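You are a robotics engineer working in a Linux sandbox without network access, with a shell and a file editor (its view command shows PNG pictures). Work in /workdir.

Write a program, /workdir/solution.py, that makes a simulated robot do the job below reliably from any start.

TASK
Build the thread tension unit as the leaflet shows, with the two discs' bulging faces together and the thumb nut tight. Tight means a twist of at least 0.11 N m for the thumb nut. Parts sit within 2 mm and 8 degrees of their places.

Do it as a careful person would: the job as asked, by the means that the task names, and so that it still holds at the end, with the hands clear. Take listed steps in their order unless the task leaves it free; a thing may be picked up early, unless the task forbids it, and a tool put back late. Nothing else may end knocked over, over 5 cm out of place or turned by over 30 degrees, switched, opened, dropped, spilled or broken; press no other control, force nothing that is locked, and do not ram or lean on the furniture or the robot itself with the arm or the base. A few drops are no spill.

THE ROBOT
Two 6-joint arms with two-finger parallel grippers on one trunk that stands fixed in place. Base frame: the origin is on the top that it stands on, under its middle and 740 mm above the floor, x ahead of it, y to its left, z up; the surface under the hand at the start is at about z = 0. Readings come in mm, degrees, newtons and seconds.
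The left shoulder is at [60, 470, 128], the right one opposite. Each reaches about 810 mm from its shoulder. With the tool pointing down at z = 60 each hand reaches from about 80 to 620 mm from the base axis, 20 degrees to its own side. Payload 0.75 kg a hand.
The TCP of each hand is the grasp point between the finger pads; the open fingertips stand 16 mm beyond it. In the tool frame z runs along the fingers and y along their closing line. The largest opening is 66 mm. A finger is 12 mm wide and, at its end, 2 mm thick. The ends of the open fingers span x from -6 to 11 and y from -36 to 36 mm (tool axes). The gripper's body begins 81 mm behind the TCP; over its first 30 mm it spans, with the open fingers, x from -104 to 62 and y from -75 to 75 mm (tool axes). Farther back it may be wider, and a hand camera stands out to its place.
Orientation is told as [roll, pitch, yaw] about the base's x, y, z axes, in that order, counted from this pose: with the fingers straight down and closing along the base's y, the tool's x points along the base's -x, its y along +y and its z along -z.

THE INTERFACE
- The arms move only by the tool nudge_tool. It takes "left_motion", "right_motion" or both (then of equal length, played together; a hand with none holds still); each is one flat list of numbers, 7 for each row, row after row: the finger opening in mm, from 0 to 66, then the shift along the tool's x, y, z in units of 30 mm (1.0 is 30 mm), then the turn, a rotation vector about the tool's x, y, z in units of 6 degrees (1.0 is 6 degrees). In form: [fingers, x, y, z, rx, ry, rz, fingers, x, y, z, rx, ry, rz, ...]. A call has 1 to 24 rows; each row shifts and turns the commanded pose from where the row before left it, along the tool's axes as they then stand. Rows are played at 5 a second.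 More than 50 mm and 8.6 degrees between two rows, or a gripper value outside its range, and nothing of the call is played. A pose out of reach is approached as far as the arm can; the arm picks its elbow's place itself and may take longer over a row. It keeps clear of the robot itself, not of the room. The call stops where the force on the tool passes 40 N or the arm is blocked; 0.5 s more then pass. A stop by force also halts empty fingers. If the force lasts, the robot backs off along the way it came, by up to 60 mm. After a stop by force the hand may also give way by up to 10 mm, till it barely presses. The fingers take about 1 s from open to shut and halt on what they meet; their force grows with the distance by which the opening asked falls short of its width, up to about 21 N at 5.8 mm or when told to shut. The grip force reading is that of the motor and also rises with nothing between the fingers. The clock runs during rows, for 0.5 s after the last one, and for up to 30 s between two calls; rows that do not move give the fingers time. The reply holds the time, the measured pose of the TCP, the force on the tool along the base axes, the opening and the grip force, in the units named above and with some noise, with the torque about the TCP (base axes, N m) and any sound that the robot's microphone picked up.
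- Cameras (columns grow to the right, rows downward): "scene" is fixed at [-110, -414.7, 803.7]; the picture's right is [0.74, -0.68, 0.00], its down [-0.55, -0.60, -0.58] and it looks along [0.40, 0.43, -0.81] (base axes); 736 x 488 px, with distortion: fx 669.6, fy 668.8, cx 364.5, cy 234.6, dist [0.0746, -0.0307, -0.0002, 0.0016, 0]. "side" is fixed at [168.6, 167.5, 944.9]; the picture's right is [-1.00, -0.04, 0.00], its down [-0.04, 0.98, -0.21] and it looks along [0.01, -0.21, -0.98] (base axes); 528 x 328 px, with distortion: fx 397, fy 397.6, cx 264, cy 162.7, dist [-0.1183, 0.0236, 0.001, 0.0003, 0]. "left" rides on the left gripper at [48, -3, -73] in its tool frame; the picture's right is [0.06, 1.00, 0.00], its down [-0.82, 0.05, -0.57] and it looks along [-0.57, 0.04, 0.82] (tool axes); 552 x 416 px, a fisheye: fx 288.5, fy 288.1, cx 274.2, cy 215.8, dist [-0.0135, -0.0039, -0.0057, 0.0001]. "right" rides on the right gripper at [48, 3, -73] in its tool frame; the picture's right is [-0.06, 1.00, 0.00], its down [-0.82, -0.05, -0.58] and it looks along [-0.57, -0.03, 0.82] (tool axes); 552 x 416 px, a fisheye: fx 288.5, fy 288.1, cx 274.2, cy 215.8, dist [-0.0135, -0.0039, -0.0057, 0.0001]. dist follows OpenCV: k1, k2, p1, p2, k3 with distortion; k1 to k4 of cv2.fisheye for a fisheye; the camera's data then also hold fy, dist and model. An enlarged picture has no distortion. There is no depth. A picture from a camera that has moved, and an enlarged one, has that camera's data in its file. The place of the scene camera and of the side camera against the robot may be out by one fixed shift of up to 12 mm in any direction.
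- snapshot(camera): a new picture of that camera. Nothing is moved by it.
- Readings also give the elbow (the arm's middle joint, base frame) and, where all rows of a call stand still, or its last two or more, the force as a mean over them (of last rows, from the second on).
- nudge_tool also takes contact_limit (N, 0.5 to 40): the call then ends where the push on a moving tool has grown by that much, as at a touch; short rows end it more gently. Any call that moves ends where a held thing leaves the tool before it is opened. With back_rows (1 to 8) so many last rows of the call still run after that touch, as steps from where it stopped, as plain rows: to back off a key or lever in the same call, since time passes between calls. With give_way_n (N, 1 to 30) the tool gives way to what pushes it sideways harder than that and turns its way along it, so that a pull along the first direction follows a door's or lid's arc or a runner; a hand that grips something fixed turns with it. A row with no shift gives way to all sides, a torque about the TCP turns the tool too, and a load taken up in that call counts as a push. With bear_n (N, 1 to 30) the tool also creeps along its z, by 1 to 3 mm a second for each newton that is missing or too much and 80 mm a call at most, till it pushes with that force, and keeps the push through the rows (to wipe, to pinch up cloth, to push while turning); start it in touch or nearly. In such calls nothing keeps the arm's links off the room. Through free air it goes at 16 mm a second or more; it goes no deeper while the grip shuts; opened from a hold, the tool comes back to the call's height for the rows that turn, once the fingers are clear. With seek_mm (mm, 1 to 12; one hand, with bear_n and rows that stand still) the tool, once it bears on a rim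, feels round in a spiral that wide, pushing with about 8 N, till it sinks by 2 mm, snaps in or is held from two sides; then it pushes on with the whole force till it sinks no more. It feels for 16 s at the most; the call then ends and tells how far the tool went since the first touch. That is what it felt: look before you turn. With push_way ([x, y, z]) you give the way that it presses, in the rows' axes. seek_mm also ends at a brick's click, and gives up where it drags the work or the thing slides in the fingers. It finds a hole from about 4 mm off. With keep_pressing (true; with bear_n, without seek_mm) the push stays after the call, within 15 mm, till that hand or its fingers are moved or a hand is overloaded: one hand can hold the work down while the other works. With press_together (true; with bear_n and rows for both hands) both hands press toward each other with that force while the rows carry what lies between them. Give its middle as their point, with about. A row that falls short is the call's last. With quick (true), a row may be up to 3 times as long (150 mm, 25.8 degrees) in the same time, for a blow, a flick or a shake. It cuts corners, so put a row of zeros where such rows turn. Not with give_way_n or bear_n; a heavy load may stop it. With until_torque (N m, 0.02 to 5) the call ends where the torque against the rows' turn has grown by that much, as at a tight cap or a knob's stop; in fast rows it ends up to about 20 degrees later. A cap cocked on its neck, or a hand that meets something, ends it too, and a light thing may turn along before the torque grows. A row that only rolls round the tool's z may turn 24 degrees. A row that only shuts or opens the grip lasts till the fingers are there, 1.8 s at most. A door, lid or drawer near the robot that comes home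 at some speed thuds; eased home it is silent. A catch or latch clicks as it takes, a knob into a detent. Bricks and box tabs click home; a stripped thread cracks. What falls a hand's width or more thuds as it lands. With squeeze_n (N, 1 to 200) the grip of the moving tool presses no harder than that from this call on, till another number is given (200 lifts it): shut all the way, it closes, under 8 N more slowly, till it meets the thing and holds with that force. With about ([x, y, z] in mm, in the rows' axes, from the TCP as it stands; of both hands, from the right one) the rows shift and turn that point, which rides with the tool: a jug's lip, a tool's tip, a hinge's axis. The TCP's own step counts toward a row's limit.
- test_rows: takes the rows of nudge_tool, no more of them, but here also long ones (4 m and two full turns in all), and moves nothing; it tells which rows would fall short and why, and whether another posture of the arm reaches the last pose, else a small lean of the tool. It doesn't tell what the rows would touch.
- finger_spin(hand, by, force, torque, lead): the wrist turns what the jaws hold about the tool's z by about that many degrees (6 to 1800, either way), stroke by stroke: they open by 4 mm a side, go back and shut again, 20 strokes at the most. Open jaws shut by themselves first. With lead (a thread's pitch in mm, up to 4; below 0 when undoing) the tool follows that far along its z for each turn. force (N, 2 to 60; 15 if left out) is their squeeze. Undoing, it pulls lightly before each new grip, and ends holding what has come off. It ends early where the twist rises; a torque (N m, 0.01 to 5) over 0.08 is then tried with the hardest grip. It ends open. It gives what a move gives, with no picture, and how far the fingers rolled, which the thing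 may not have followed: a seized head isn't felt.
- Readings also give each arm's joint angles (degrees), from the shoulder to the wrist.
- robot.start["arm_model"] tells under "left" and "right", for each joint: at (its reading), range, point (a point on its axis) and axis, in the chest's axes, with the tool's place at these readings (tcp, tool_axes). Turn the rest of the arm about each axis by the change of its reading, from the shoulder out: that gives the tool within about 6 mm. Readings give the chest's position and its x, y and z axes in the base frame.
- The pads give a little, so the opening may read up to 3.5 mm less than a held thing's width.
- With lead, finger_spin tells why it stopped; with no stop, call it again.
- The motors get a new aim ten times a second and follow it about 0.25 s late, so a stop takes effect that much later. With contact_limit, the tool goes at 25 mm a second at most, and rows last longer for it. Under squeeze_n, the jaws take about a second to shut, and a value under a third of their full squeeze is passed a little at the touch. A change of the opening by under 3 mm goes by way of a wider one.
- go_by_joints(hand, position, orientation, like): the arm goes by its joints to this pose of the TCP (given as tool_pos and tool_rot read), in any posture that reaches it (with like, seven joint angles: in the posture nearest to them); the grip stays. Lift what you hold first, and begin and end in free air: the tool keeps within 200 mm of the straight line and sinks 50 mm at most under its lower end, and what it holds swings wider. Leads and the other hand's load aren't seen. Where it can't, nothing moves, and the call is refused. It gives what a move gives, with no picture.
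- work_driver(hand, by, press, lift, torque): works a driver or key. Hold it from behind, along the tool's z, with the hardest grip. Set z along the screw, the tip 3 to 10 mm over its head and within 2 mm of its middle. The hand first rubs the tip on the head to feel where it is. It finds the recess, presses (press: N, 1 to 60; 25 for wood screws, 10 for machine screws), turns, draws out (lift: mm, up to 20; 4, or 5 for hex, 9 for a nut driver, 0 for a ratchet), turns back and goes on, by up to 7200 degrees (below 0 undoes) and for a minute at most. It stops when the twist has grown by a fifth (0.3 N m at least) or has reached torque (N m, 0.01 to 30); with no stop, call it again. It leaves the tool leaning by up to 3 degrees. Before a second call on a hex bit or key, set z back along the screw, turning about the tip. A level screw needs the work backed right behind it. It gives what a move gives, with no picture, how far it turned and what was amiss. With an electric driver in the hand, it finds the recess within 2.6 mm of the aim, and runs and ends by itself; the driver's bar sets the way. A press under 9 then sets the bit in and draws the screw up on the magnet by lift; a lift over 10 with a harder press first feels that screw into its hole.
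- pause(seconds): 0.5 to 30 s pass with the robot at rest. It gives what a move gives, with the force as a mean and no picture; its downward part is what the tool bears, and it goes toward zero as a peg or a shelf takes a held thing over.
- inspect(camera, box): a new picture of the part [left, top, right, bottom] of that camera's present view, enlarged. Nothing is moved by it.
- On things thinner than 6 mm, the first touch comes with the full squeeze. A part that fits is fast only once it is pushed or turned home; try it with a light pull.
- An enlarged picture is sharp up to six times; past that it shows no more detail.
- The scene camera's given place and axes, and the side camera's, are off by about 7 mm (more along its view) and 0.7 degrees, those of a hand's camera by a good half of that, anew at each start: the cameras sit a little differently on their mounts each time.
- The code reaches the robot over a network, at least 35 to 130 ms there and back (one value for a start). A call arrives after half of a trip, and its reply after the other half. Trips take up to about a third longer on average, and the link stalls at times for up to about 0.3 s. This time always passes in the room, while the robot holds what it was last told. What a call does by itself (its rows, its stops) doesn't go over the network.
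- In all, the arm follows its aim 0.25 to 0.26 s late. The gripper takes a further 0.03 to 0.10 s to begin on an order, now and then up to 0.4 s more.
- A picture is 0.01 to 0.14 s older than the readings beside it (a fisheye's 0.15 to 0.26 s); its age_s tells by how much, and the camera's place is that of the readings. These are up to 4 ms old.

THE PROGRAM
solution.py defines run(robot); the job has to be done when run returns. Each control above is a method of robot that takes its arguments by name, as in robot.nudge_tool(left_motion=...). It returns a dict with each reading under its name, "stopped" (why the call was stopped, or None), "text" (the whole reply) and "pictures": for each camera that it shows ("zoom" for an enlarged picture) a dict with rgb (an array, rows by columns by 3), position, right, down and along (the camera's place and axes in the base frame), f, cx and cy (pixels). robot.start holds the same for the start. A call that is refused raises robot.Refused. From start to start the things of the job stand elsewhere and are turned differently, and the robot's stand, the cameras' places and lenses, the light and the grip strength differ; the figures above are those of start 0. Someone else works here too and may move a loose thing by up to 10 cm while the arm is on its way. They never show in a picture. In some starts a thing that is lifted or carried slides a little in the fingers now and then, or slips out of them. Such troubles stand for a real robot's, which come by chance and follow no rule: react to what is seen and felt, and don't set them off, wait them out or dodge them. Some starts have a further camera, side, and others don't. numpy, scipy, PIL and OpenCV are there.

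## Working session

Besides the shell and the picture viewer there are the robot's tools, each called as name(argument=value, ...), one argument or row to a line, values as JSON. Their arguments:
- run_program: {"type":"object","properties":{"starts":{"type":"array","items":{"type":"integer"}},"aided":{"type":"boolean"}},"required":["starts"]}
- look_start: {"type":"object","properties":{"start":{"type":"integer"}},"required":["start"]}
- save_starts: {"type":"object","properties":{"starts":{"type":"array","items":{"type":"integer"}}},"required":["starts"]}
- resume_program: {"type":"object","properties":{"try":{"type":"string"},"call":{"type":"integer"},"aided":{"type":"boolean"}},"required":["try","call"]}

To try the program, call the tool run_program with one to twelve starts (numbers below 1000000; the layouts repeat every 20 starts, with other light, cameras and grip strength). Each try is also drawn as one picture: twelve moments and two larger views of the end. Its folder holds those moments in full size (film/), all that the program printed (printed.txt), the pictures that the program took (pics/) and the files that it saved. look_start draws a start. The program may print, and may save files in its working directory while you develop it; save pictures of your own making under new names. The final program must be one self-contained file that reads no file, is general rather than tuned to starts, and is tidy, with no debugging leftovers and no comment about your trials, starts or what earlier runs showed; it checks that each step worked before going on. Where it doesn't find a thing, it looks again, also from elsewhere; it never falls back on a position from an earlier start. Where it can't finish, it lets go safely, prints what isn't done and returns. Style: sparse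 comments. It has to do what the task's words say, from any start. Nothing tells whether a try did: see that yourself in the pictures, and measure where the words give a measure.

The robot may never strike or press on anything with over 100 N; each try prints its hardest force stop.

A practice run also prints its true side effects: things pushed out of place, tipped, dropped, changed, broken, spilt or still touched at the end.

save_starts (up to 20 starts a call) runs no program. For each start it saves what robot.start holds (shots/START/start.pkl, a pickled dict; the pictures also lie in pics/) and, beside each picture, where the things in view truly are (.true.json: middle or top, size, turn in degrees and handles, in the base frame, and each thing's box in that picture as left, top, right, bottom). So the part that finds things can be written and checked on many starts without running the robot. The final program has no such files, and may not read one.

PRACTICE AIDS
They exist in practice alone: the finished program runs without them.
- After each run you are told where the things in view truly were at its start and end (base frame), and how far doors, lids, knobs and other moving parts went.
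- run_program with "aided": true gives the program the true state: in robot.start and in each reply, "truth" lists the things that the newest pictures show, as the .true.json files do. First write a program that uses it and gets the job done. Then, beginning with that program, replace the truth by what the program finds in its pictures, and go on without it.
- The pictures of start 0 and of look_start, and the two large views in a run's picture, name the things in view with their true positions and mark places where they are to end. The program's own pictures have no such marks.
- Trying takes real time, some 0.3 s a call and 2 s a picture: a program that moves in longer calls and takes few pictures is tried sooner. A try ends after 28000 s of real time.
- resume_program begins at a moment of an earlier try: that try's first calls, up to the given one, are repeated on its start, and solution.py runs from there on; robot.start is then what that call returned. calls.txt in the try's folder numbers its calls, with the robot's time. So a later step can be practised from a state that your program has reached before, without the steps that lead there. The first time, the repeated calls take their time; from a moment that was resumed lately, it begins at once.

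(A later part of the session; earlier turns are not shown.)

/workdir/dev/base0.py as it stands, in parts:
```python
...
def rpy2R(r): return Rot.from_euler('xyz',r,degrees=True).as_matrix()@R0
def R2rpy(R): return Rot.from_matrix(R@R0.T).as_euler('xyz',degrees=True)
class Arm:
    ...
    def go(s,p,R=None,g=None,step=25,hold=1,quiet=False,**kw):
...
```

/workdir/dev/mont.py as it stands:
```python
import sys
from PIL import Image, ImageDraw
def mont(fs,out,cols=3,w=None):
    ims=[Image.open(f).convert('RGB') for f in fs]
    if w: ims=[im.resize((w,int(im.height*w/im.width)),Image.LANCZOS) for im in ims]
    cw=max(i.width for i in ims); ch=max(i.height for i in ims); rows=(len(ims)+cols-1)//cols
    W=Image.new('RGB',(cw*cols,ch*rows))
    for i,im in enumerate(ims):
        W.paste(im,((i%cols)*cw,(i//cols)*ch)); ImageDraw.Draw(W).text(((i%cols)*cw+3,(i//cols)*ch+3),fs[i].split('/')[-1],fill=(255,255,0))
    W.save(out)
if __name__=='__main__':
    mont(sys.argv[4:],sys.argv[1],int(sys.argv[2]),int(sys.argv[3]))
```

View /workdir/v/a.png

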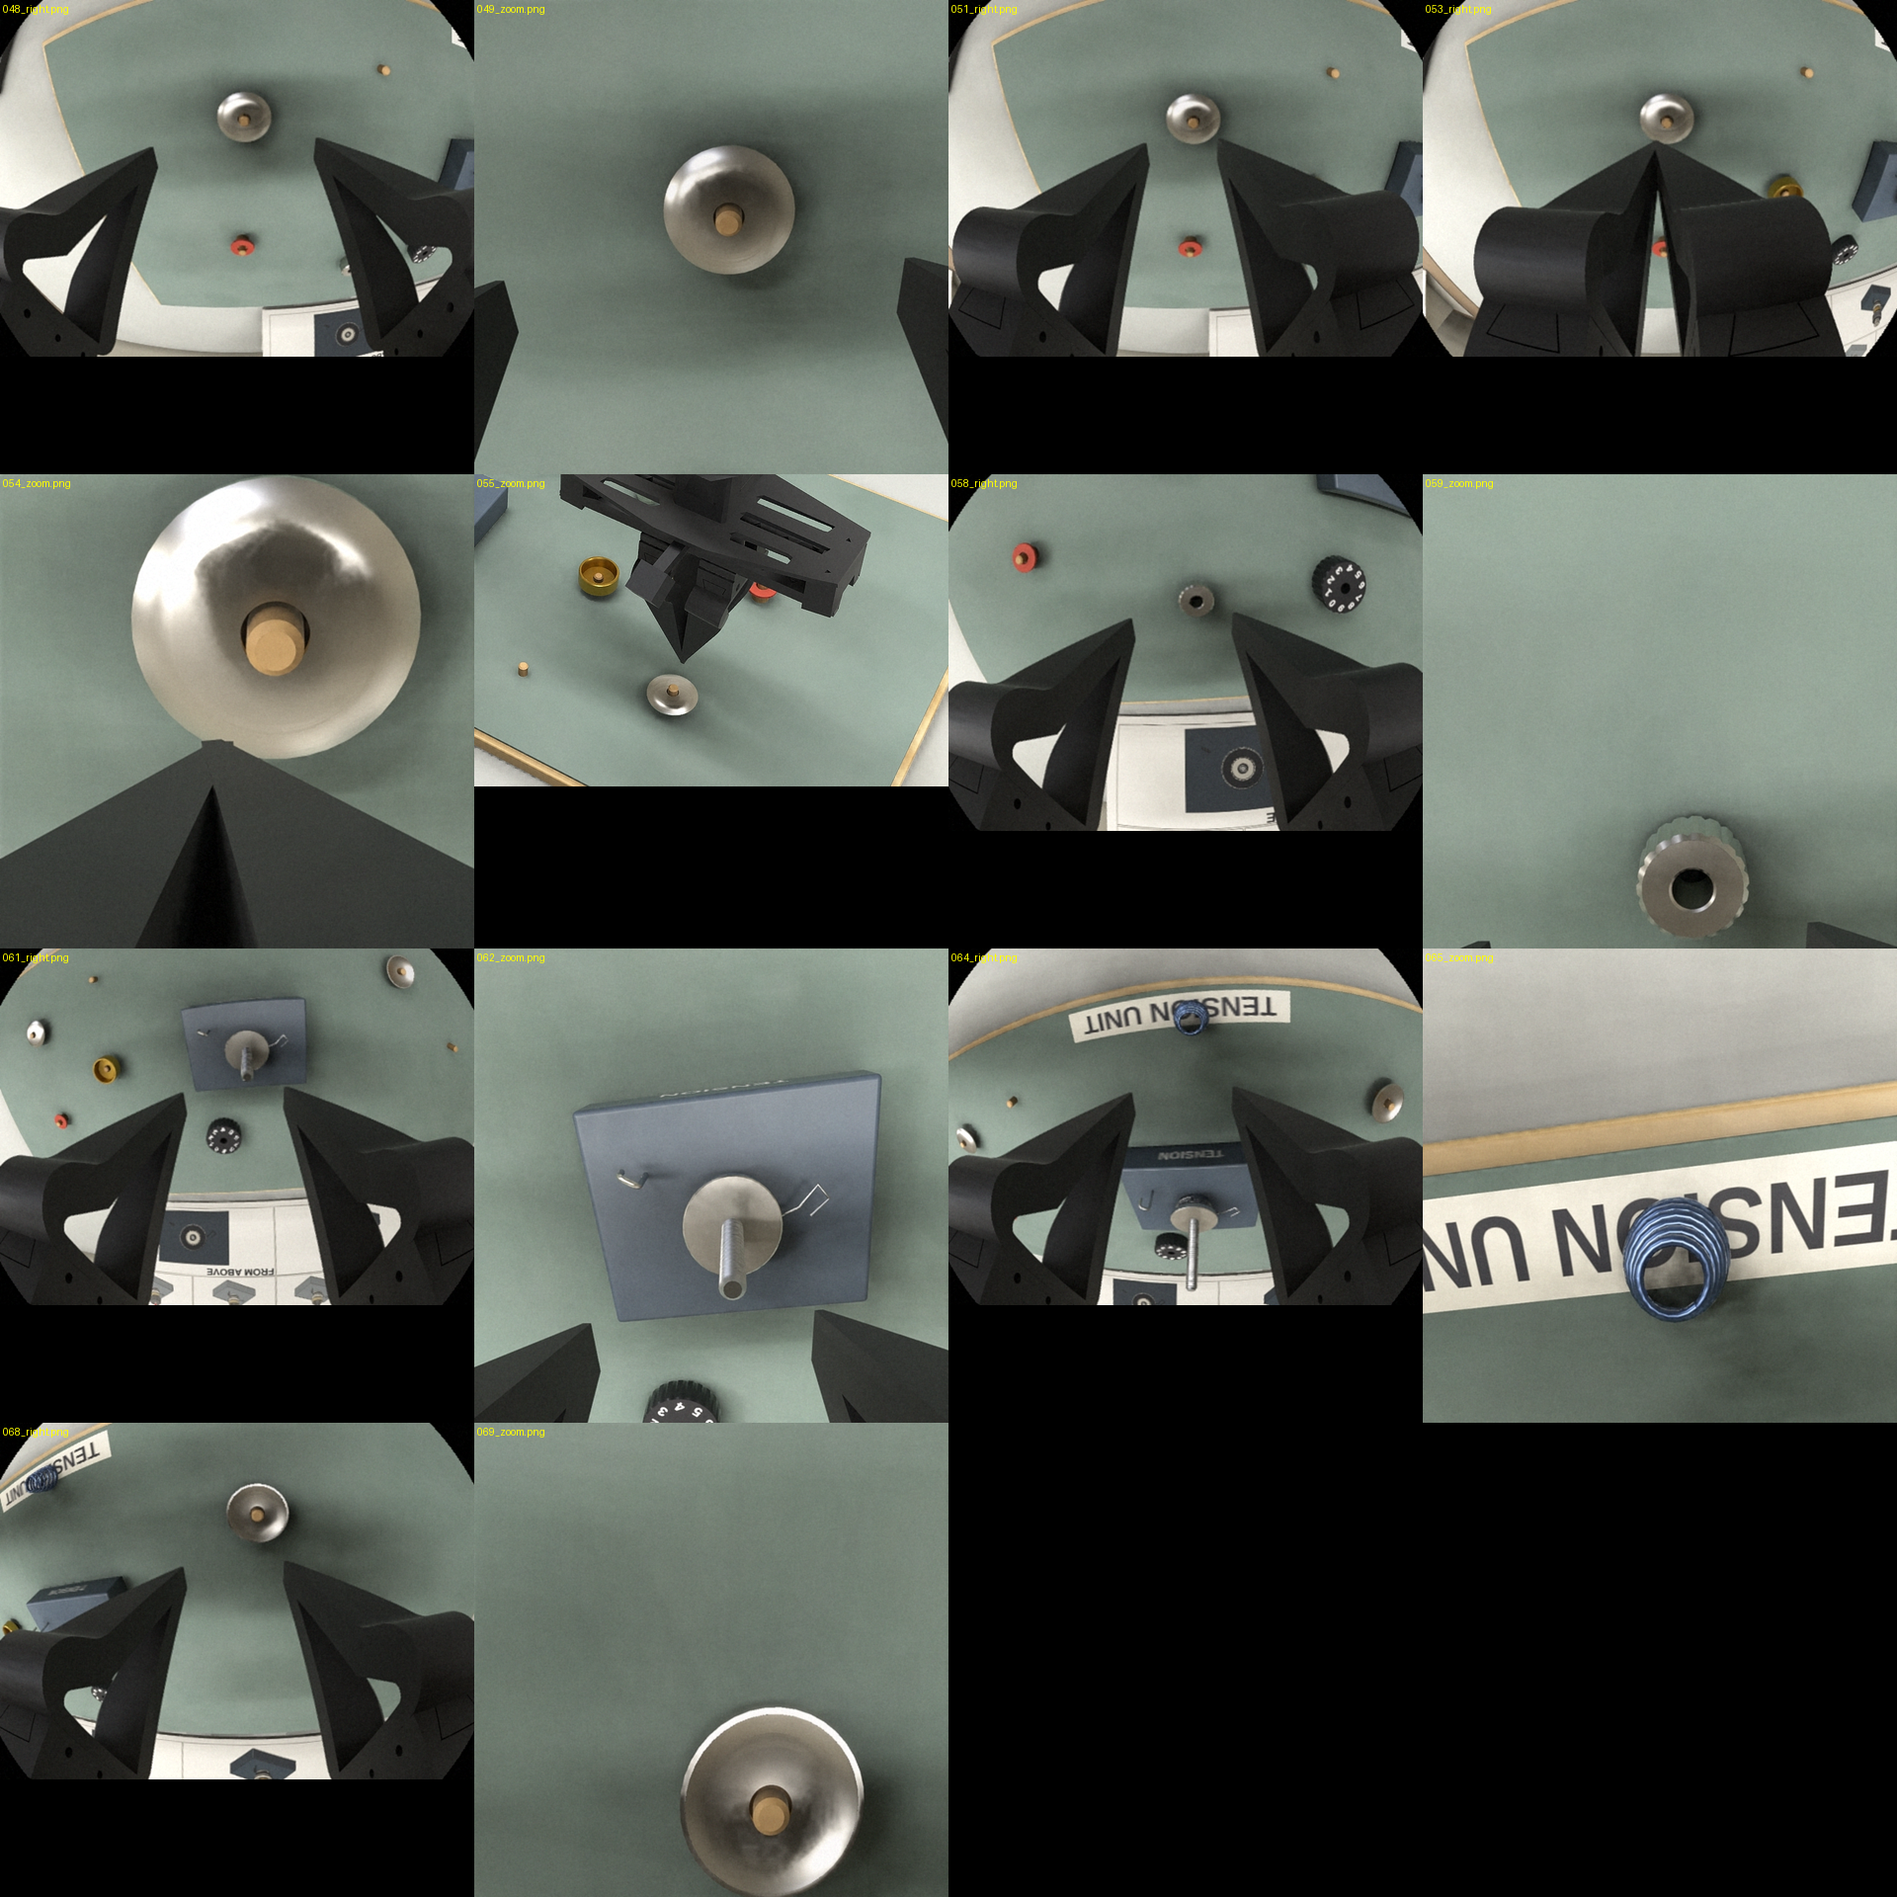

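```bash
cd /workdir; for f in 048_right 049_zoom 054_zoom 061_right 062_zoom 065_zoom; do cat runs/003_start3/pics/$f.json; python3 -c "
from PIL import Image; print(Image.open('runs/003_start3/pics/$f.png').size)"; done; python3 -c "
import pickle,numpy as np
from scipy.spatial.transform import Rotation as Rot
R0=np.diag([-1.,1.,-1.])
np.set_printoptions(precision=3, suppress=True, linewidth=200)
for s in range(0,20,3):
    d=pickle.load(open(f'shots/{s}/start.pkl','rb'))
    for h in ('left','right'):
        p=d['pictures'][h]; R=Rot.from_euler('xyz',d[h+'_tool_rot'],degrees=True).as_matrix()@R0
        print(s,h,R.T@(p['position']-d[h+'_tool_pos']),R.T@p['along'],R.T@p['right'],p['f'],p['fy'],p['cx'],p['cy'],p['dist'],p['rgb'].shape)
"
```

```text
{"position": [175.1, -221.4, 144.1], "right": [0.0629, 0.998, -0.002], "down": [0.8131, -0.05, 0.58], "along": [0.5787, -0.0381, -0.8146], "f": 288.5, "cx": 274.2, "cy": 215.8, "fy": 288.1, "dist": [-0.0135, -0.0039, -0.0057, 0.0001], "model": "fisheye", "age_s": 0.174}(552, 416)
{"position": [175.1, -221.4, 144.0], "right": [0.0629, 0.998, -0.002], "down": [0.8131, -0.05, 0.58], "along": [0.5787, -0.0381, -0.8146], "f": 677.4, "cx": 270.3, "cy": 436.8, "age_s": 0.158}(552, 552)
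{"position": [174.8, -222.0, 144.0], "right": [0.0547, 0.9985, 0.0002], "down": [0.8143, -0.0447, 0.5788], "along": [0.5779, -0.0316, -0.8155], "f": 1493.0, "cx": 265.8, "cy": 582.1, "age_s": 0.18}(552, 552)
{"position": [223.7, -28.4, 202.8], "right": [0.0598, 0.9982, -0.0041], "down": [0.8155, -0.0465, 0.5768], "along": [0.5756, -0.0379, -0.8168], "f": 288.5, "cx": 274.2, "cy": 215.8, "fy": 288.1, "dist": [-0.0135, -0.0039, -0.0057, 0.0001], "model": "fisheye", "age_s": 0.171}(552, 416)
{"position": [223.7, -28.4, 202.8], "right": [0.0598, 0.9982, -0.0041], "down": [0.8155, -0.0465, 0.5768], "along": [0.5756, -0.0379, -0.8168], "f": 625.0, "cx": 270.1, "cy": 542.1, "age_s": 0.168}(552, 552)
{"position": [144.7, -19.3, 133.3], "right": [0.0611, 0.9979, -0.0216], "down": [0.8171, -0.0376, 0.5752], "along": [0.5732, -0.0528, -0.8177], "f": 782.7, "cx": 268.9, "cy": 762.7, "age_s": 0.183}(552, 552)
0 left [ 48.186  -2.811 -73.212] [-0.575  0.035  0.818] [ 0.058  0.998 -0.002] 288.5 288.1 274.2 215.8 [-0.013 -0.004 -0.006  0.   ] (416, 552, 3)
0 right [ 48.973   1.768 -73.905] [-0.575 -0.035  0.817] [-0.061  0.998 -0.001] 288.5 288.1 274.2 215.8 [-0.013 -0.004 -0.006  0.   ] (416, 552, 3)
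3 left [ 47.379  -3.288 -73.139] [-0.574  0.034  0.818] [0.06  0.998 0.001] 288.5 288.1 274.2 215.8 [-0.013 -0.004 -0.006  0.   ] (416, 552, 3)
3 right [ 46.273   2.832 -74.147] [-0.575 -0.034  0.818] [-0.059  0.998  0.   ] 288.5 288.1 274.2 215.8 [-0.013 -0.004 -0.006  0.   ] (416, 552, 3)
6 left [ 47.153  -2.419 -73.351] [-0.573  0.034  0.819] [0.062 0.998 0.002] 288.5 288.1 274.2 215.8 [-0.013 -0.004 -0.006  0.   ] (416, 552, 3)
6 right [ 47.49    4.088 -73.972] [-0.574 -0.036  0.818] [-0.059  0.998  0.002] 288.5 288.1 274.2 215.8 [-0.013 -0.004 -0.006  0.   ] (416, 552, 3)
9 left [ 47.644  -3.426 -73.06 ] [-0.575  0.034  0.818] [ 0.059  0.998 -0.   ] 288.5 288.1 274.2 215.8 [-0.013 -0.004 -0.006  0.   ] (416, 552, 3)
9 right [ 46.862   2.818 -73.641] [-0.574 -0.035  0.818] [-0.062  0.998 -0.   ] 288.5 288.1 274.2 215.8 [-0.013 -0.004 -0.006  0.   ] (416, 552, 3)
12 left [ 47.123  -3.018 -72.848] [-0.575  0.034  0.818] [0.061 0.998 0.002] 288.5 288.1 274.2 215.8 [-0.013 -0.004 -0.006  0.   ] (416, 552, 3)
12 right [ 47.031   2.721 -73.419] [-0.574 -0.035  0.818] [-0.06   0.998  0.   ] 288.5 288.1 274.2 215.8 [-0.013 -0.004 -0.006  0.   ] (416, 552, 3)
15 left [ 47.448  -2.455 -72.843] [-0.574  0.035  0.818] [0.061 0.998 0.   ] 288.5 288.1 274.2 215.8 [-0.013 -0.004 -0.006  0.   ] (416, 552, 3)
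15 right [ 47.692   4.004 -73.707] [-0.573 -0.035  0.818] [-0.06   0.998  0.001] 288.5 288.1 274.2 215.8 [-0.013 -0.004 -0.006  0.   ] (416, 552, 3)
18 left [ 47.549  -3.15  -73.25 ] [-0.574  0.034  0.818] [ 0.059  0.998 -0.001] 288.5 288.1 274.2 215.8 [-0.013 -0.004 -0.006  0.   ] (416, 552, 3)
18 right [ 46.562   3.045 -73.74 ] [-0.574 -0.035  0.818] [-0.06   0.998  0.001] 288.5 288.1 274.2 215.8 [-0.013 -0.004 -0.006  0.   ] (416, 552, 3)
```

```bash
cd /workdir; cat dev/base0.py > solution.py; cat >> solution.py <<'EOF'
def yawR(y,pitch=0,roll=0): return rpy2R([roll,pitch,y])
def run(robot):
    T={t['name']:np.array(t['centre']) for t in robot.start['truth']}
    H=T['tension stud holder']; H[2]=0
    log=[]
    def snap(A,box=None,tag=''):
        r=robot.snapshot(camera=A.side) if box is None else robot.inspect(camera=A.side,box=box)
        log.append(dict(side=A.side,tag=tag,pic=list(r['pictures'].values())[0],p=A.p,R=A.R,q=A.q,cp=A.cp,cR=A.cR,op=A.op,F=A.F))
    arms={s:Arm(robot,s) for s in ('left','right')}
    for s,sg in (('left',1),('right',-1)):
        arms[s].go([300,sg*450,250],R0,quiet=True)
    for s,sg in (('left',1),('right',-1)):
        A=arms[s]
        for d,y in (([0,250,200],0),([0,250,70],0),([100,200,70],-50),([-80,160,70],40),([-80,160,150],0),([100,100,150],60),([0,100,150],-30),([30,-40,170],0),([20,0,135],50),([20,0,135],-50),([20,0,135],0)):
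            A.go(H+np.array(d)*[1,sg,1],yawR(y*sg),hold=3,quiet=True); snap(A,tag='grid')
            if abs(d[1])<50: snap(A,[150,10,400,260],'holder')
        for d in ([6,0,0],[-6,0,0],[0,6,0],[0,-6,0],[0,0,12],[0,0,-12],[0,12,0],[0,-12,0]):
            A.go(A.cp+d,hold=3); snap(A,[150,10,400,260],'small')
        for g in (66,45,28,15,4):
            A.go(A.cp,g=g,hold=5,quiet=True); snap(A,[150,110,400,260],'fingers')
        A.go(H+[20,0,200],g=66,quiet=True)
        A.go([300,sg*450,250],R0,quiet=True)
    pickle.dump(dict(log=log,T=T,start=robot.start),open('log.pkl','wb'))
EOF
```

```text
(no output)
```

run_program(
  starts=[0,7],
  aided=true,
)

```text
start 0: the program ran to its end; ended at 135 s after 110 calls; force stops 0; side effects: none; picture: runs/004_start0/film.png
truly, at the start (base frame, mm): tension disc middle [170.0, -175.0, 21.0], turned -90.0 degrees; tension disc middle [160.0, 145.0, 21.0], turned -90.0 degrees; spring cup middle [225.0, -100.0, 21.0], turned -90.0 degrees; beehive spring middle [74.0, 76.0, 9.0], turned -148.0 degrees; stop washer middle [270.0, -185.0, 20.0], turned -90.0 degrees; numbered dial middle [299.0, 223.0, 18.0], turned 26.0 degrees; thumb nut middle [314.0, 161.0, 18.0], turned 36.0 degrees; tension stud holder middle [220.0, 20.0, 51.0], turned -90.0 degrees; tension unit job board middle [245.0, 20.0, 13.0], turned -90.0 degrees; tension unit leaflet middle [515.0, 20.0, 133.0], turned -90.0 degrees
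truly, at the end (base frame, mm): tension disc middle [170.0, -175.0, 21.0], turned -90.0 degrees; tension disc middle [160.0, 145.0, 21.0], turned -90.0 degrees; spring cup middle [225.0, -100.0, 21.0], turned -90.0 degrees; beehive spring middle [74.0, 76.0, 9.0], turned -148.0 degrees; stop washer middle [270.0, -185.0, 20.0], turned -90.0 degrees; numbered dial middle [299.0, 223.0, 18.0], turned 26.0 degrees; thumb nut middle [314.0, 161.0, 18.0], turned 36.0 degrees; white mailer left lid wing middle [243.0, -794.0, 2.0], turned to 0.0 degrees (shut 90.0, open 0.0); white mailer left inner wall middle [83.0, -716.0, 2.0], turned to 0.0 degrees (shut 90.0, open 0.0); white mailer left back ear middle [162.0, -782.0, 2.0], turned to 0.0 degrees (shut 90.0, open 0.0); white mailer left wall top middle [83.0, -745.0, 2.0], turned to 0.0 degrees (shut 90.0, open 0.0)
truly, parts that move: white mailer left inner wall turns from 90 (shut) to 0 (open) degrees: 0 at the start, 0 to 0 on the way, 0 at the end; white mailer left lid wing turns from 90 (shut) to 0 (open) degrees: 0 at the start, 0 to 0 on the way, 0 at the end; white mailer left back ear turns from 90 (shut) to 0 (open) degrees: 0 at the start, 0 to 0 on the way, 0 at the end; white mailer left wall top turns from 90 (shut) to 0 (open) degrees: 0 at the start, 0 to 0 on the way, 0 at the end
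left t 43.4 cmd [246.  20. 135.] [0. 0. 0.] err [-1.6  1.9 -7.9] [0.8 0.2 0.2] F [-1.6  3.1 -4.1] op 65.9 None []
left t 44.9 cmd [240.  20. 135.] [0. 0. 0.] err [ 1.   0.6 -7.4] [ 0.7  0.2 -0. ] F [  5.  -11.7   0.5] op 65.9 None []
left t 46.4 cmd [240.  26. 135.] [0. 0. 0.] err [-0.7 -0.9 -7.8] [ 0.8  0.2 -0. ] F [  5.8 -12.7   0.8] op 65.9 None []
left t 47.9 cmd [240.  20. 135.] [0. 0. 0.] err [ 0.5  2.6 -3.6] [0.2 0.  0. ] F [-3.   6.1 -3.4] op 65.9 None []
left t 49.5 cmd [240.  20. 147.] [0. 0. 0.] err [ 0.4  2.4 -5.9] [0.5 0.1 0.1] F [-0.9  5.1 -3.1] op 65.9 None []
left t 51.0 cmd [240.  20. 135.] [0. 0. 0.] err [0.7 0.9 0.6] [-0.1 -0.1 -0. ] F [ 1.9 -4.7  3.9] op 65.9 None []
left t 52.5 cmd [240.  32. 135.] [0. 0. 0.] err [-1.2 -0.1 -8.1] [0.9 0.3 0.1] F [  4.5 -12.9   1.4] op 65.9 None []
left t 54.0 cmd [240.  20. 135.] [0. 0. 0.] err [0.7 3.  0.2] [-0.1 -0.1 -0. ] F [-3.5 11.2 -1.7] op 65.9 None []
right t 107.0 cmd [246.  20. 135.] [0. 0. 0.] err [ -0.2  -8.9 -11. ] [-1.1  -0.21  1.5 ] F [-1.2 -5.2 -3.7] op 65.9 None []
right t 108.5 cmd [240.  20. 135.] [0. 0. 0.] err [  2.2  -7.9 -11.2] [-1.1  -0.12  1.6 ] F [ 4.2 11.6  1.5] op 65.9 None []
right t 110.1 cmd [240.  26. 135.] [0. 0. 0.] err [ 1.8 -9.4 -4. ] [-0.29 -0.5   1.6 ] F [ -4.9 -12.6  -3.8] op 65.9 None []
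right t 111.6 cmd [240.  20. 135.] [0. 0. 0.] err [  0.2  -7.7 -12.9] [-1.3  -0.12  1.6 ] F [ 4.5 13.1  1.3] op 65.9 None []
right t 113.2 cmd [240.  20. 147.] [0. 0. 0.] err [  0.   -8.6 -16.7] [-1.6   0.08  1.5 ] F [-0.1 -1.  -3.7] op 65.9 None []
right t 114.7 cmd [240.  20. 135.] [0. 0. 0.] err [  0.4  -7.4 -10.7] [-1.2  -0.12  1.6 ] F [ 4.6 12.3  2.1] op 65.9 None []
right t 116.2 cmd [240.  32. 135.] [0. 0. 0.] err [ 1.6 -9.  -3.4] [-0.29 -0.5   1.6 ] F [ -4.2 -13.2  -3.6] op 65.9 None []
right t 117.7 cmd [240.  20. 135.] [0. 0. 0.] err [ -0.2  -7.  -14.5] [-1.5   0.08  1.6 ] F [ 6.1 15.6  2. ] op 65.9 None []

start 7: the program ran to its end; ended at 129 s after 110 calls; force stops 0; side effects: none; picture: runs/004_start7/film.png
truly, at the start (base frame, mm): tension disc middle [270.0, -125.0, 21.0], turned -90.0 degrees; tension disc middle [260.0, 195.0, 21.0], turned -90.0 degrees; spring cup middle [325.0, -50.0, 21.0], turned -90.0 degrees; beehive spring middle [162.0, 229.0, 7.0], turned 100.0 degrees; stop washer middle [370.0, -135.0, 20.0], turned -90.0 degrees; numbered dial middle [430.0, -24.0, 18.0], turned -92.0 degrees; thumb nut middle [145.0, 0.0, 7.0], turned 63.0 degrees; tension stud holder middle [320.0, 70.0, 51.0], turned -90.0 degrees; tension unit job board middle [345.0, 70.0, 13.0], turned -90.0 degrees; tension unit leaflet middle [619.0, 59.0, 133.0], turned -89.0 degrees
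truly, at the end (base frame, mm): tension disc middle [270.0, -125.0, 21.0], turned -90.0 degrees; tension disc middle [260.0, 195.0, 21.0], turned -90.0 degrees; spring cup middle [325.0, -50.0, 21.0], turned -90.0 degrees; beehive spring middle [162.0, 229.0, 7.0], turned 100.0 degrees; stop washer middle [370.0, -135.0, 20.0], turned -90.0 degrees; numbered dial middle [430.0, -24.0, 18.0], turned -92.0 degrees; thumb nut middle [145.0, 0.0, 7.0], turned 63.0 degrees; white mailer left lid wing middle [343.0, -744.0, 2.0], turned to 0.0 degrees (shut 90.0, open 0.0); white mailer left back ear middle [262.0, -732.0, 2.0], turned to 0.0 degrees (shut 90.0, open 0.0); white mailer tuck flap middle [417.0, -835.0, 2.0], turned to -0.0 degrees (shut 90.0, open 0.0); white mailer left inner wall middle [183.0, -666.0, 2.0], turned to 0.0 degrees (shut 90.0, open 0.0); white mailer left wall top middle [183.0, -695.0, 2.0], turned to 0.0 degrees (shut 90.0, open 0.0); white mailer lid middle [342.0, -835.0, 2.0], turned to -0.0 degrees (shut 90.0, open 0.0); white mailer left outer wall middle [183.0, -725.0, 2.0], turned to -0.0 degrees (shut 90.0, open 0.0); white mailer back wall middle [263.0, -835.0, 2.0], turned to -0.0 degrees (shut 90.0, open 0.0); tension stud holder middle [320.0, 70.0, 51.0], turned -90.0 degrees
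truly, parts that move: white mailer left inner wall turns from 90 (shut) to 0 (open) degrees: 0 at the start, 0 to 0 on the way, 0 at the end; white mailer left wall top turns from 90 (shut) to 0 (open) degrees: 0 at the start, 0 to 0 on the way, 0 at the end; white mailer left back ear turns from 90 (shut) to 0 (open) degrees: 0 at the start, 0 to 0 on the way, 0 at the end; white mailer left lid wing turns from 90 (shut) to 0 (open) degrees: 0 at the start, 0 to 0 on the way, 0 at the end; white mailer left outer wall turns from 90 (shut) to 0 (open) degrees: -0 at the start, -0 to -0 on the way, -0 at the end; white mailer left front ear turns from 90 (shut) to 0 (open) degrees: -0 at the start, -0 to -0 on the way, -0 at the end; white mailer tuck flap turns from 90 (shut) to 0 (open) degrees: -0 at the start, -0 to -0 on the way, -0 at the end; white mailer lid turns from 90 (shut) to 0 (open) degrees: -0 at the start, -0 to -0 on the way, -0 at the end
left t 42.1 cmd [346.  70. 135.] [0. 0. 0.] err [-1.8  0.4 -1.9] [ 0.2  0.3 -0. ] F [-5.3  7.  -4.2] op 66.0 None []
left t 43.5 cmd [340.  70. 135.] [0. 0. 0.] err [ 1.  -1.5 -3. ] [ 0.2  0.3 -0.1] F [ 6.2 -7.3  2.9] op 66.0 None []
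left t 45.0 cmd [340.  76. 135.] [0. 0. 0.] err [ 0.1 -3.3 -8.3] [ 0.7  0.7 -0. ] F [  8.2 -12.3   1.9] op 66.0 None []
left t 46.5 cmd [340.  70. 135.] [0. 0. 0.] err [-0.1  0.7 -4.8] [ 0.4  0.5 -0.1] F [-3.5  5.6 -4. ] op 66.0 None []
left t 47.9 cmd [340.  70. 147.] [0. 0. 0.] err [-0.1 -0.4 -5.1] [ 0.5  0.6 -0. ] F [-2.6  5.9 -4. ] op 66.0 None []
left t 49.4 cmd [340.  70. 135.] [0. 0. 0.] err [ 1.2 -2.5  2.8] [-0.2  0.1  0. ] F [ 3.1 -4.7  2.7] op 66.0 None []
left t 50.8 cmd [340.  82. 135.] [0. 0. 0.] err [-0.5 -4.3 -7.6] [ 0.7  0.7 -0. ] F [  7.9 -12.1   1.7] op 66.0 None []
left t 52.3 cmd [340.  70. 135.] [0. 0. 0.] err [0.  0.8 0.7] [-0.1  0.2 -0.1] F [-5.4 10.  -3. ] op 66.0 None []
right t 102.3 cmd [346.  70. 135.] [0. 0. 0.] err [-12.  -89.1 -12.7] [-0.26 -0.25 20.  ] F [ -7.5 -12.3  -3.3] op 66.0 None []
right t 103.7 cmd [340.  70. 135.] [0. 0. 0.] err [ -8.2 -92.2 -21.1] [-1.09  0.42 20.  ] F [ 6.5 12.1  1.9] op 66.0 None []
right t 105.2 cmd [340.  76. 135.] [0. 0. 0.] err [-11.9 -93.4 -16.1] [-0.53  0.11 20.1 ] F [-4.2 -7.7 -2.6] op 66.0 None []
right t 106.7 cmd [340.  70. 135.] [0. 0. 0.] err [-10.3 -91.9 -22.6] [-1.13  0.62 20.01] F [ 6.5 12.   1.1] op 66.0 None []
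right t 108.1 cmd [340.  70. 147.] [0. 0. 0.] err [-10.8 -92.7 -26.3] [-1.36  0.78 20.01] F [ 0.1 -0.9 -4. ] op 66.0 None []
right t 109.6 cmd [340.  70. 135.] [0. 0. 0.] err [-10.3 -91.4 -21.1] [-1.01  0.54 20.  ] F [ 7.3 11.7  1.3] op 66.0 None []
right t 111.0 cmd [340.  82. 135.] [0. 0. 0.] err [-14.9 -94.4 -14.5] [-0.18 -0.13 20.3 ] F [ -7.2 -11.2  -3.1] op 66.0 None []
right t 112.5 cmd [340.  70. 135.] [0. 0. 0.] err [-12.2 -92.6 -24.9] [-1.25  0.7  20.01] F [ 8.5 13.3  1.4] op 66.0 None []
```

```bash
cd /workdir; ls runs
```

```text
002_start3
003_start3
004_start0
004_start7
```

```bash
cd /workdir; cat > dev/t1.py <<'EOF'
import pickle,sys,numpy as np
sys.path.insert(0,'dev')
from base0 import *
for run in ('004_start0','004_start7'):
    D=pickle.load(open(f'runs/{run}/log.pkl','rb'))
    for e in D['log']:
        if e['tag']=='grid' and e['side']=='right': print(run,e['cp'],R2rpy(e['cR']),'err',e['p']-e['cp'],R2rpy(e['R']),e['q'])
EOF
python3 dev/t1.py; sed -n 50,80p runs/004_start7/calls.txt | cut -c1-200; python3 dev/mont.py v/a.png 3 552 runs/004_start0/pics/00[1-9]_left.png runs/004_start0/pics/01[0-9]_left.png; ls runs/004_start0/pics | head -30
```

```text
004_start0 [ 220. -230.  200.] [0. 0. 0.] err [-1.9 -3.  -1.4] [-0.4  0.   0. ] [ 56.4 -13.4   0.  110.2  -0.2  83.6  56.4]
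004_start0 [ 220. -230.   70.] [0. 0. 0.] err [0.8 0.4 3.5] [ 0.3 -0.5  0.1] [ 56.4  -5.    0.  127.   -0.3  57.5  56.4]
004_start0 [ 320. -180.   70.] [ 0.  0. 50.] err [-1.4 -0.7  0.2] [-0.3  0.1 50.3] [ 48.4  12.3   0.  105.2  -0.3  62.7  -1.8]
004_start0 [ 140. -140.   70.] [  0.   0. -40.] err [ 2.6 -0.6 -4.4] [ -0.7  -1.  -40. ] [ 76.2   5.3   0.  116.   -0.6  59.7 116.5]
004_start0 [ 140. -140.  150.] [0. 0. 0.] err [ 2.5 -3.2 -7.9] [-1.3 -0.5 -0.4] [ 76.3  -1.    0.  107.9  -0.8  74.3  76.8]
004_start0 [320. -80. 150.] [  0.   0. -60.] err [-1.  -1.  -0.3] [  0.4  -0.4 -59.7] [ 56.5  22.2   0.   74.2  -0.5  83.4 116.3]
004_start0 [220. -80. 150.] [ 0.  0. 30.] err [ 1.8  0.8 -7.5] [-1.   0.5 29.7] [67.7 14.5  0.  87.2 -0.5 79.3 38.1]
004_start0 [250.  60. 170.] [0. 0. 0.] err [-0.5 -7.5 -3. ] [-0.4 -0.6  1.6] [ 70.3  53.6   0.   15.2  -0.8 111.4  68.4]
004_start0 [240.  20. 135.] [  0.   0. -50.] err [ -0.3  -7.6 -14.7] [ -1.   -1.1 -48. ] [ 69.8  34.9   0.   59.   -0.5  87.5 117.7]
004_start0 [240.  20. 135.] [ 0.  0. 50.] err [ -0.2  -8.3 -13.5] [-0.9  1.2 51.7] [69.7 34.7  0.  59.  -0.5 87.7 18.1]
004_start0 [240.  20. 135.] [0. 0. 0.] err [ -0.1  -7.9 -12.6] [-1.3 -0.1  1.9] [69.7 34.7  0.  58.9 -0.5 87.7 67.9]
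004_start7 [ 320. -180.  200.] [0. 0. 0.] err [-1.4 -3.5 -1.6] [-0.2  0.3 -0.1] [47.9  5.5  0.  88.8  0.1 86.  48. ]
004_start7 [ 320. -180.   70.] [0. 0. 0.] err [-0.5  0.3  4. ] [ 0.4 -0.3 -0.3] [ 48.1  11.9   0.  105.    0.1  62.7  48.4]
004_start7 [ 420. -130.   70.] [ 0.  0. 50.] err [-0.3 -1.   1.7] [-0.1 -0.3 49.7] [43.4 30.9  0.  75.2 -0.1 73.6 -6.3]
004_start7 [240. -90.  70.] [  0.   0. -40.] err [ 1.3 -1.  -7.4] [ -0.7  -0.6 -39.7] [ 64.6  18.7   0.   97.1  -0.4  65.  104.4]
004_start7 [240. -90. 150.] [0. 0. 0.] err [ 1.4 -0.9 -9.7] [-1.3  0.2 -0.3] [64.6 14.2  0.  88.1 -0.4 78.9 64.9]
004_start7 [420. -30. 150.] [  0.   0. -60.] err [-5.3 -3.2 -1. ] [ -0.3  -0.3 -58. ] [ 51.   56.2   0.   13.6  -0.2 110.6 108.9]
004_start7 [320. -30. 150.] [ 0.  0. 30.] err [ -2.5  -3.9 -11. ] [-0.8  1.1 31.2] [59.5 32.5  0.  59.5 -0.2 89.4 28.2]
004_start7 [350. 110. 170.] [0. 0. 0.] err [-21.5 -90.9 -11.6] [-0.1 -0.3 20.4] [ 61.3  50.8   0.   22.3  -0.3 106.8  40.8]
004_start7 [340.  70. 135.] [  0.   0. -50.] err [-12.4 -88.1 -24.6] [ -1.2  -0.3 -29.6] [59.5 37.5  0.  56.2 -0.3 87.4 89. ]
004_start7 [340.  70. 135.] [ 0.  0. 50.] err [-10.5 -91.6 -23.6] [-0.1  1.2 70. ] [ 59.1  37.    0.   56.9  -0.3  87.3 -10.9]
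004_start7 [340.  70. 135.] [0. 0. 0.] err [-10.2 -91.5 -22.6] [-1.   0.6 20.2] [59.1 36.9  0.  56.9 -0.3 87.3 38.9]
50 58.3 s inspect
51 60.3 s nudge_tool
52 60.4 s inspect
53 62.4 s nudge_tool
54 62.4 s inspect
55 63.8 s nudge_tool
56 67.8 s nudge_tool
57 71.4 s nudge_tool
58 71.5 s snapshot
59 73.8 s nudge_tool
60 73.9 s snapshot
61 76.7 s nudge_tool
62 76.8 s snapshot
63 80.5 s nudge_tool
64 80.6 s snapshot
65 83.0 s nudge_tool
66 83.1 s snapshot
67 85.5 s nudge_tool
68 85.5 s snapshot
69 89.3 s nudge_tool
70 89.4 s snapshot
71 90.6 s nudge_tool
72 90.6 s snapshot
73 90.7 s inspect
74 93.5 s nudge_tool
75 93.6 s snapshot
76 93.6 s inspect
77 97.8 s nudge_tool
78 97.9 s snapshot
79 98.0 s inspect
80 100.8 s nudge_tool
000_left.json
000_left.png
000_right.json
000_right.png
000_scene.json
000_scene.png
000_side.json
000_side.png
005_left.json
005_left.png
008_left.json
008_left.png
010_left.json
010_left.png
013_left.json
013_left.png
015_left.json
015_left.png
018_left.json
018_left.png
020_left.json
020_left.png
023_left.json
023_left.png
024_zoom.json
024_zoom.png
026_left.json
026_left.png
027_zoom.json
027_zoom.png
```

```bash
cd /workdir
python3 dev/mont.py v/a.png 5 380 $(for i in $(seq 0 19); do echo shots/$i/pics/000_left.png; done)
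```

```text
(no output)
```

View /workdir/v/a.png

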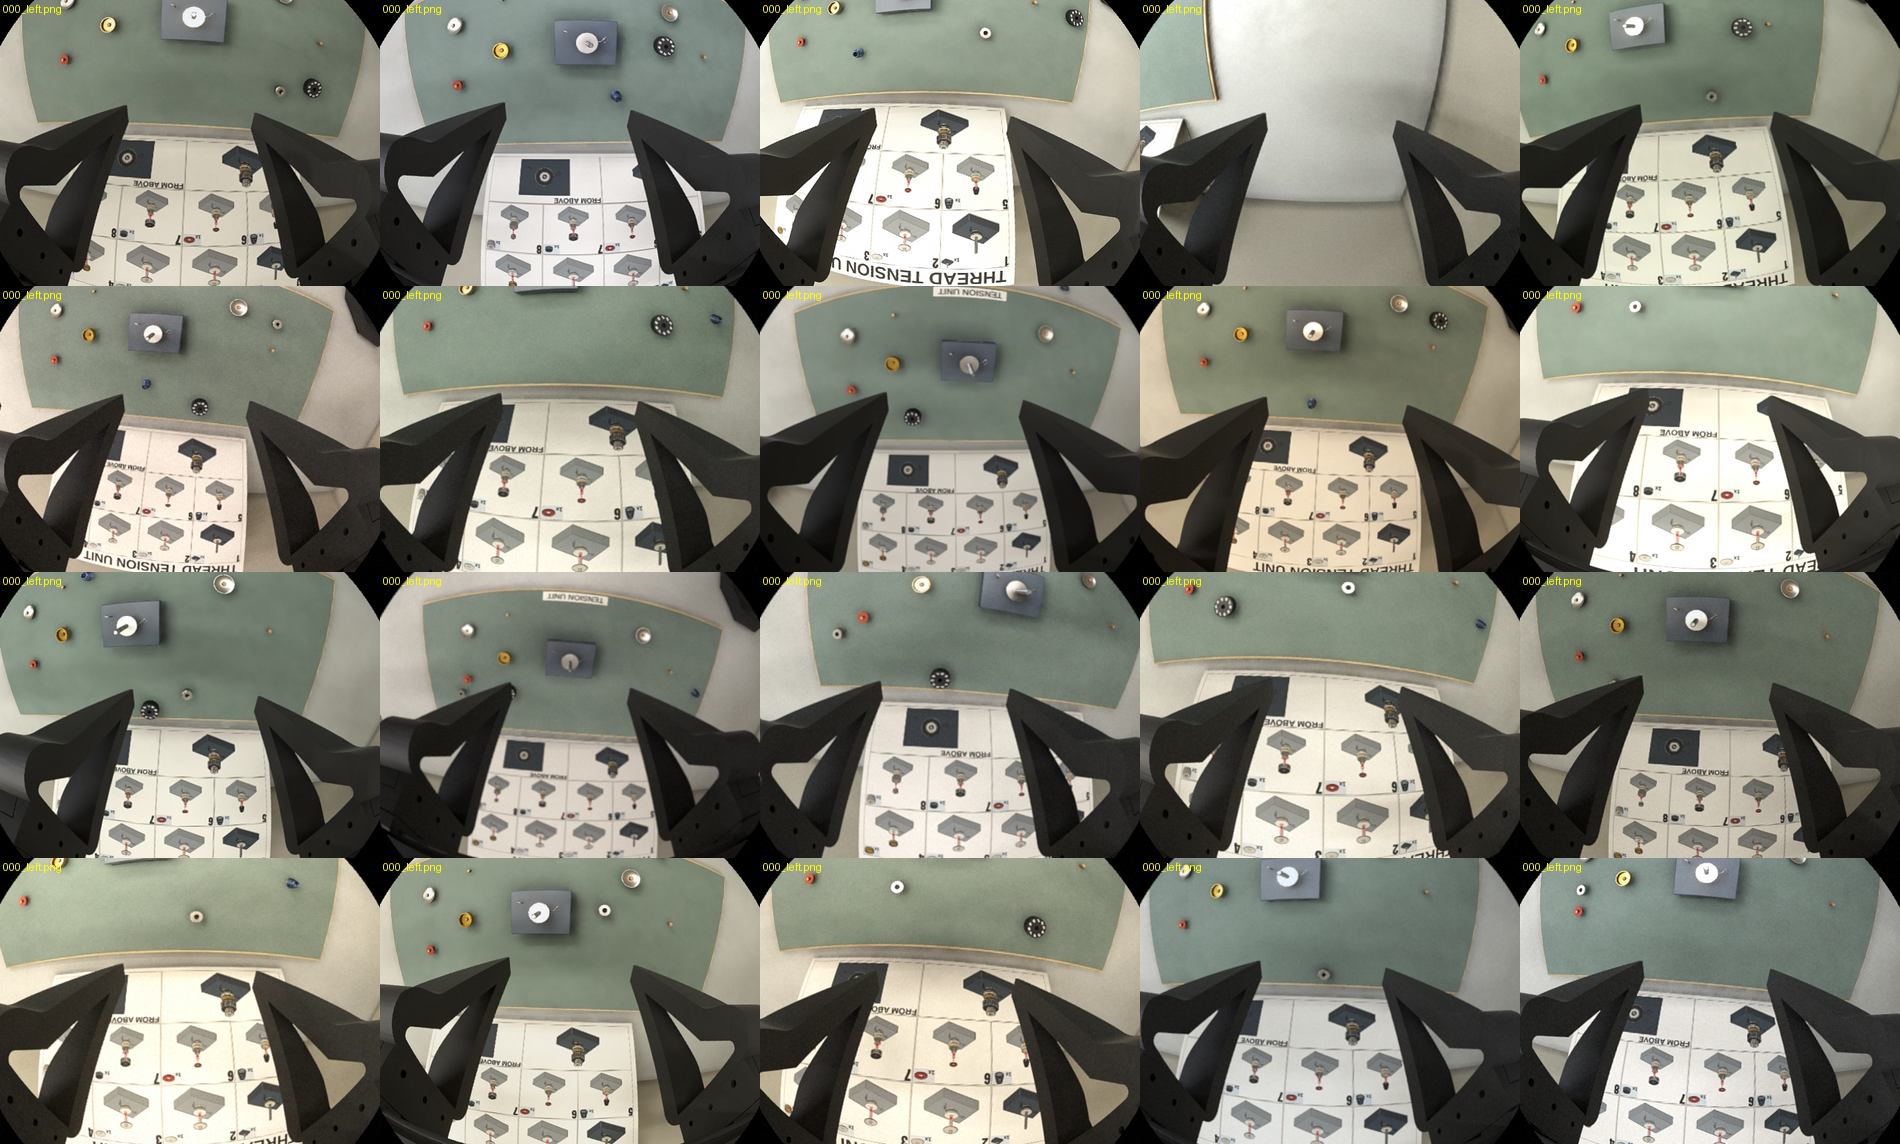

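```bash
cd /workdir; cat > dev/v0.py <<'EOF'
import numpy as np, cv2, copy
from scipy.spatial.transform import Rotation as Rot
from scipy.ndimage import gaussian_filter1d
np.set_printoptions(precision=2, suppress=True, linewidth=200)
def rotv(v): return cv2.Rodrigues(np.asarray(v,float))[0]
class View:
    def __init__(s,pic):
        s.rgb=np.asarray(pic['rgb']); s.img=s.rgb.astype(np.float32)
        s.C=np.array(pic['position'],float); U,_,Vt=np.linalg.svd(np.array([pic['right'],pic['down'],pic['along']],float).T); s.M=U@Vt
        s.f=np.array([pic['f'],pic.get('fy',pic['f'])]); s.c=np.array([pic['cx'],pic['cy']]); s.model=pic.get('model'); s.k=pic.get('dist')
        s.C0=s.C.copy(); s.M0=s.M.copy()
    def project(s,X,C=None,M=None):
        P=(X-(s.C if C is None else C))@(s.M if M is None else M)
        if s.model=='fisheye':
            r=np.hypot(P[...,0],P[...,1])+1e-9; t=np.arctan2(r,P[...,2]); k=s.k; tt=np.minimum(t,1.25)**2
            xy=P[...,:2]*(t*(1+tt*(k[0]+tt*(k[1]+tt*(k[2]+tt*k[3]))))/r)[...,None]
        else:
            xy=P[...,:2]/np.maximum(P[...,2:],1e-3)
            if s.model=='radial':
                k=s.k; x,y=xy[...,0],xy[...,1]; r2=np.minimum(x*x+y*y,1.5); g=1+r2*(k[0]+r2*(k[1]+r2*k[4]))
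                xy=np.stack([x*g+2*k[2]*x*y+k[3]*(r2+2*x*x),y*g+k[2]*(r2+2*y*y)+2*k[3]*x*y],-1)
        return xy*s.f+s.c
    def rays(s,uv):
        uv=np.asarray(uv,float).reshape(-1,1,2); K=np.array([[s.f[0],0,s.c[0]],[0,s.f[1],s.c[1]],[0,0,1]])
        if s.model=='fisheye': xy=cv2.fisheye.undistortPoints(uv,K,np.array(s.k,float))[:,0]
        elif s.model=='radial': xy=cv2.undistortPoints(uv,K,np.array(s.k,float))[:,0]
        else: xy=(uv[:,0]-s.c)/s.f
        d=np.c_[xy,np.ones(len(xy))]@s.M.T
        return d/np.linalg.norm(d,axis=1,keepdims=True)
    def on_plane(s,uv,z):
        d=s.rays(uv); return s.C+d*((z-s.C[2])/d[:,2])[:,None]
def sample(img,uv):
    return cv2.remap(img,uv[...,0].astype(np.float32),uv[...,1].astype(np.float32),cv2.INTER_LINEAR,borderMode=cv2.BORDER_REPLICATE)
def ortho(v,x0,x1,y0,y1,z,res):
    ys,xs=np.meshgrid(np.arange(y1,y0,-res),np.arange(x1,x0,-res))
    uv=v.project(np.stack([xs,ys,np.full_like(xs,z)],-1))
    return cv2.remap(v.rgb,uv[...,0].astype(np.float32),uv[...,1].astype(np.float32),cv2.INTER_LINEAR)
def draw(v,X,scale=1,im=None,col=(255,0,255)):
    if im is None: im=cv2.resize(v.rgb,None,fx=scale,fy=scale,interpolation=cv2.INTER_CUBIC)
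    for u in (v.project(X)+.5)*scale-.5:
        if np.all(np.abs(u)<1e4): cv2.circle(im,(int(round(u[0]*16)),int(round(u[1]*16))),10,col,-1,cv2.LINE_AA,4)
    return im
def save(name,ims,cols=2):
    h=max(i.shape[0] for i in ims); w=max(i.shape[1] for i in ims); rows=(len(ims)+cols-1)//cols
    W=np.zeros((h*rows,w*cols,3),np.uint8)
    for k,i in enumerate(ims): W[k//cols*h:k//cols*h+i.shape[0],k%cols*w:k%cols*w+i.shape[1]]=i if i.ndim==3 else i[...,None]
    cv2.imwrite(name,W[...,::-1])
def ring(r,z,n=48,c=(0,0)):
    a=np.arange(n)*2*np.pi/n
    return np.c_[c[0]+r*np.cos(a),c[1]+r*np.sin(a),np.full(n,z)],np.c_[-np.sin(a),np.cos(a),np.zeros(n)]
def seg(a,b,n):
    a,b=np.array(a,float),np.array(b,float); t=(np.arange(n)+.5)/n
    return a+(b-a)*t[:,None],np.tile((b-a)/np.linalg.norm(b-a),(n,1))
def rect(cx,cy,hx,hy,z,step):
    c=[(cx-hx,cy-hy,z),(cx+hx,cy-hy,z),(cx+hx,cy+hy,z),(cx-hx,cy+hy,z)]
    S=[seg(c[i],c[(i+1)%4],int(np.linalg.norm(np.subtract(c[i],c[(i+1)%4]))/step)) for i in range(4)]
    return np.vstack([s[0] for s in S]),np.vstack([s[1] for s in S])
EOF
cat > dev/t2.py <<'EOF'
import sys,pickle; sys.path.insert(0,'dev')
from v0 import *
ims=[]
for run in ('004_start0','004_start7'):
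    D=pickle.load(open(f'runs/{run}/log.pkl','rb')); H=D['T']['tension stud holder']
    L=[e for e in D['log'] if e['side']=='left']
    for e in (L[0],L[3],[e for e in L if e['tag']=='holder'][1]):
        v=View(e['pic'])
        X=np.vstack([rect(H[0]+25,H[1],150,320,11,8)[0],rect(H[0],H[1],32,42,31,4)[0],ring(14,45,24,H)[0],ring(3,90,8,H)[0]])
        ims.append(draw(v,X))
save('v/a.png',ims,3)
EOF
python3 dev/t2.py
```

```text
(no output)
```

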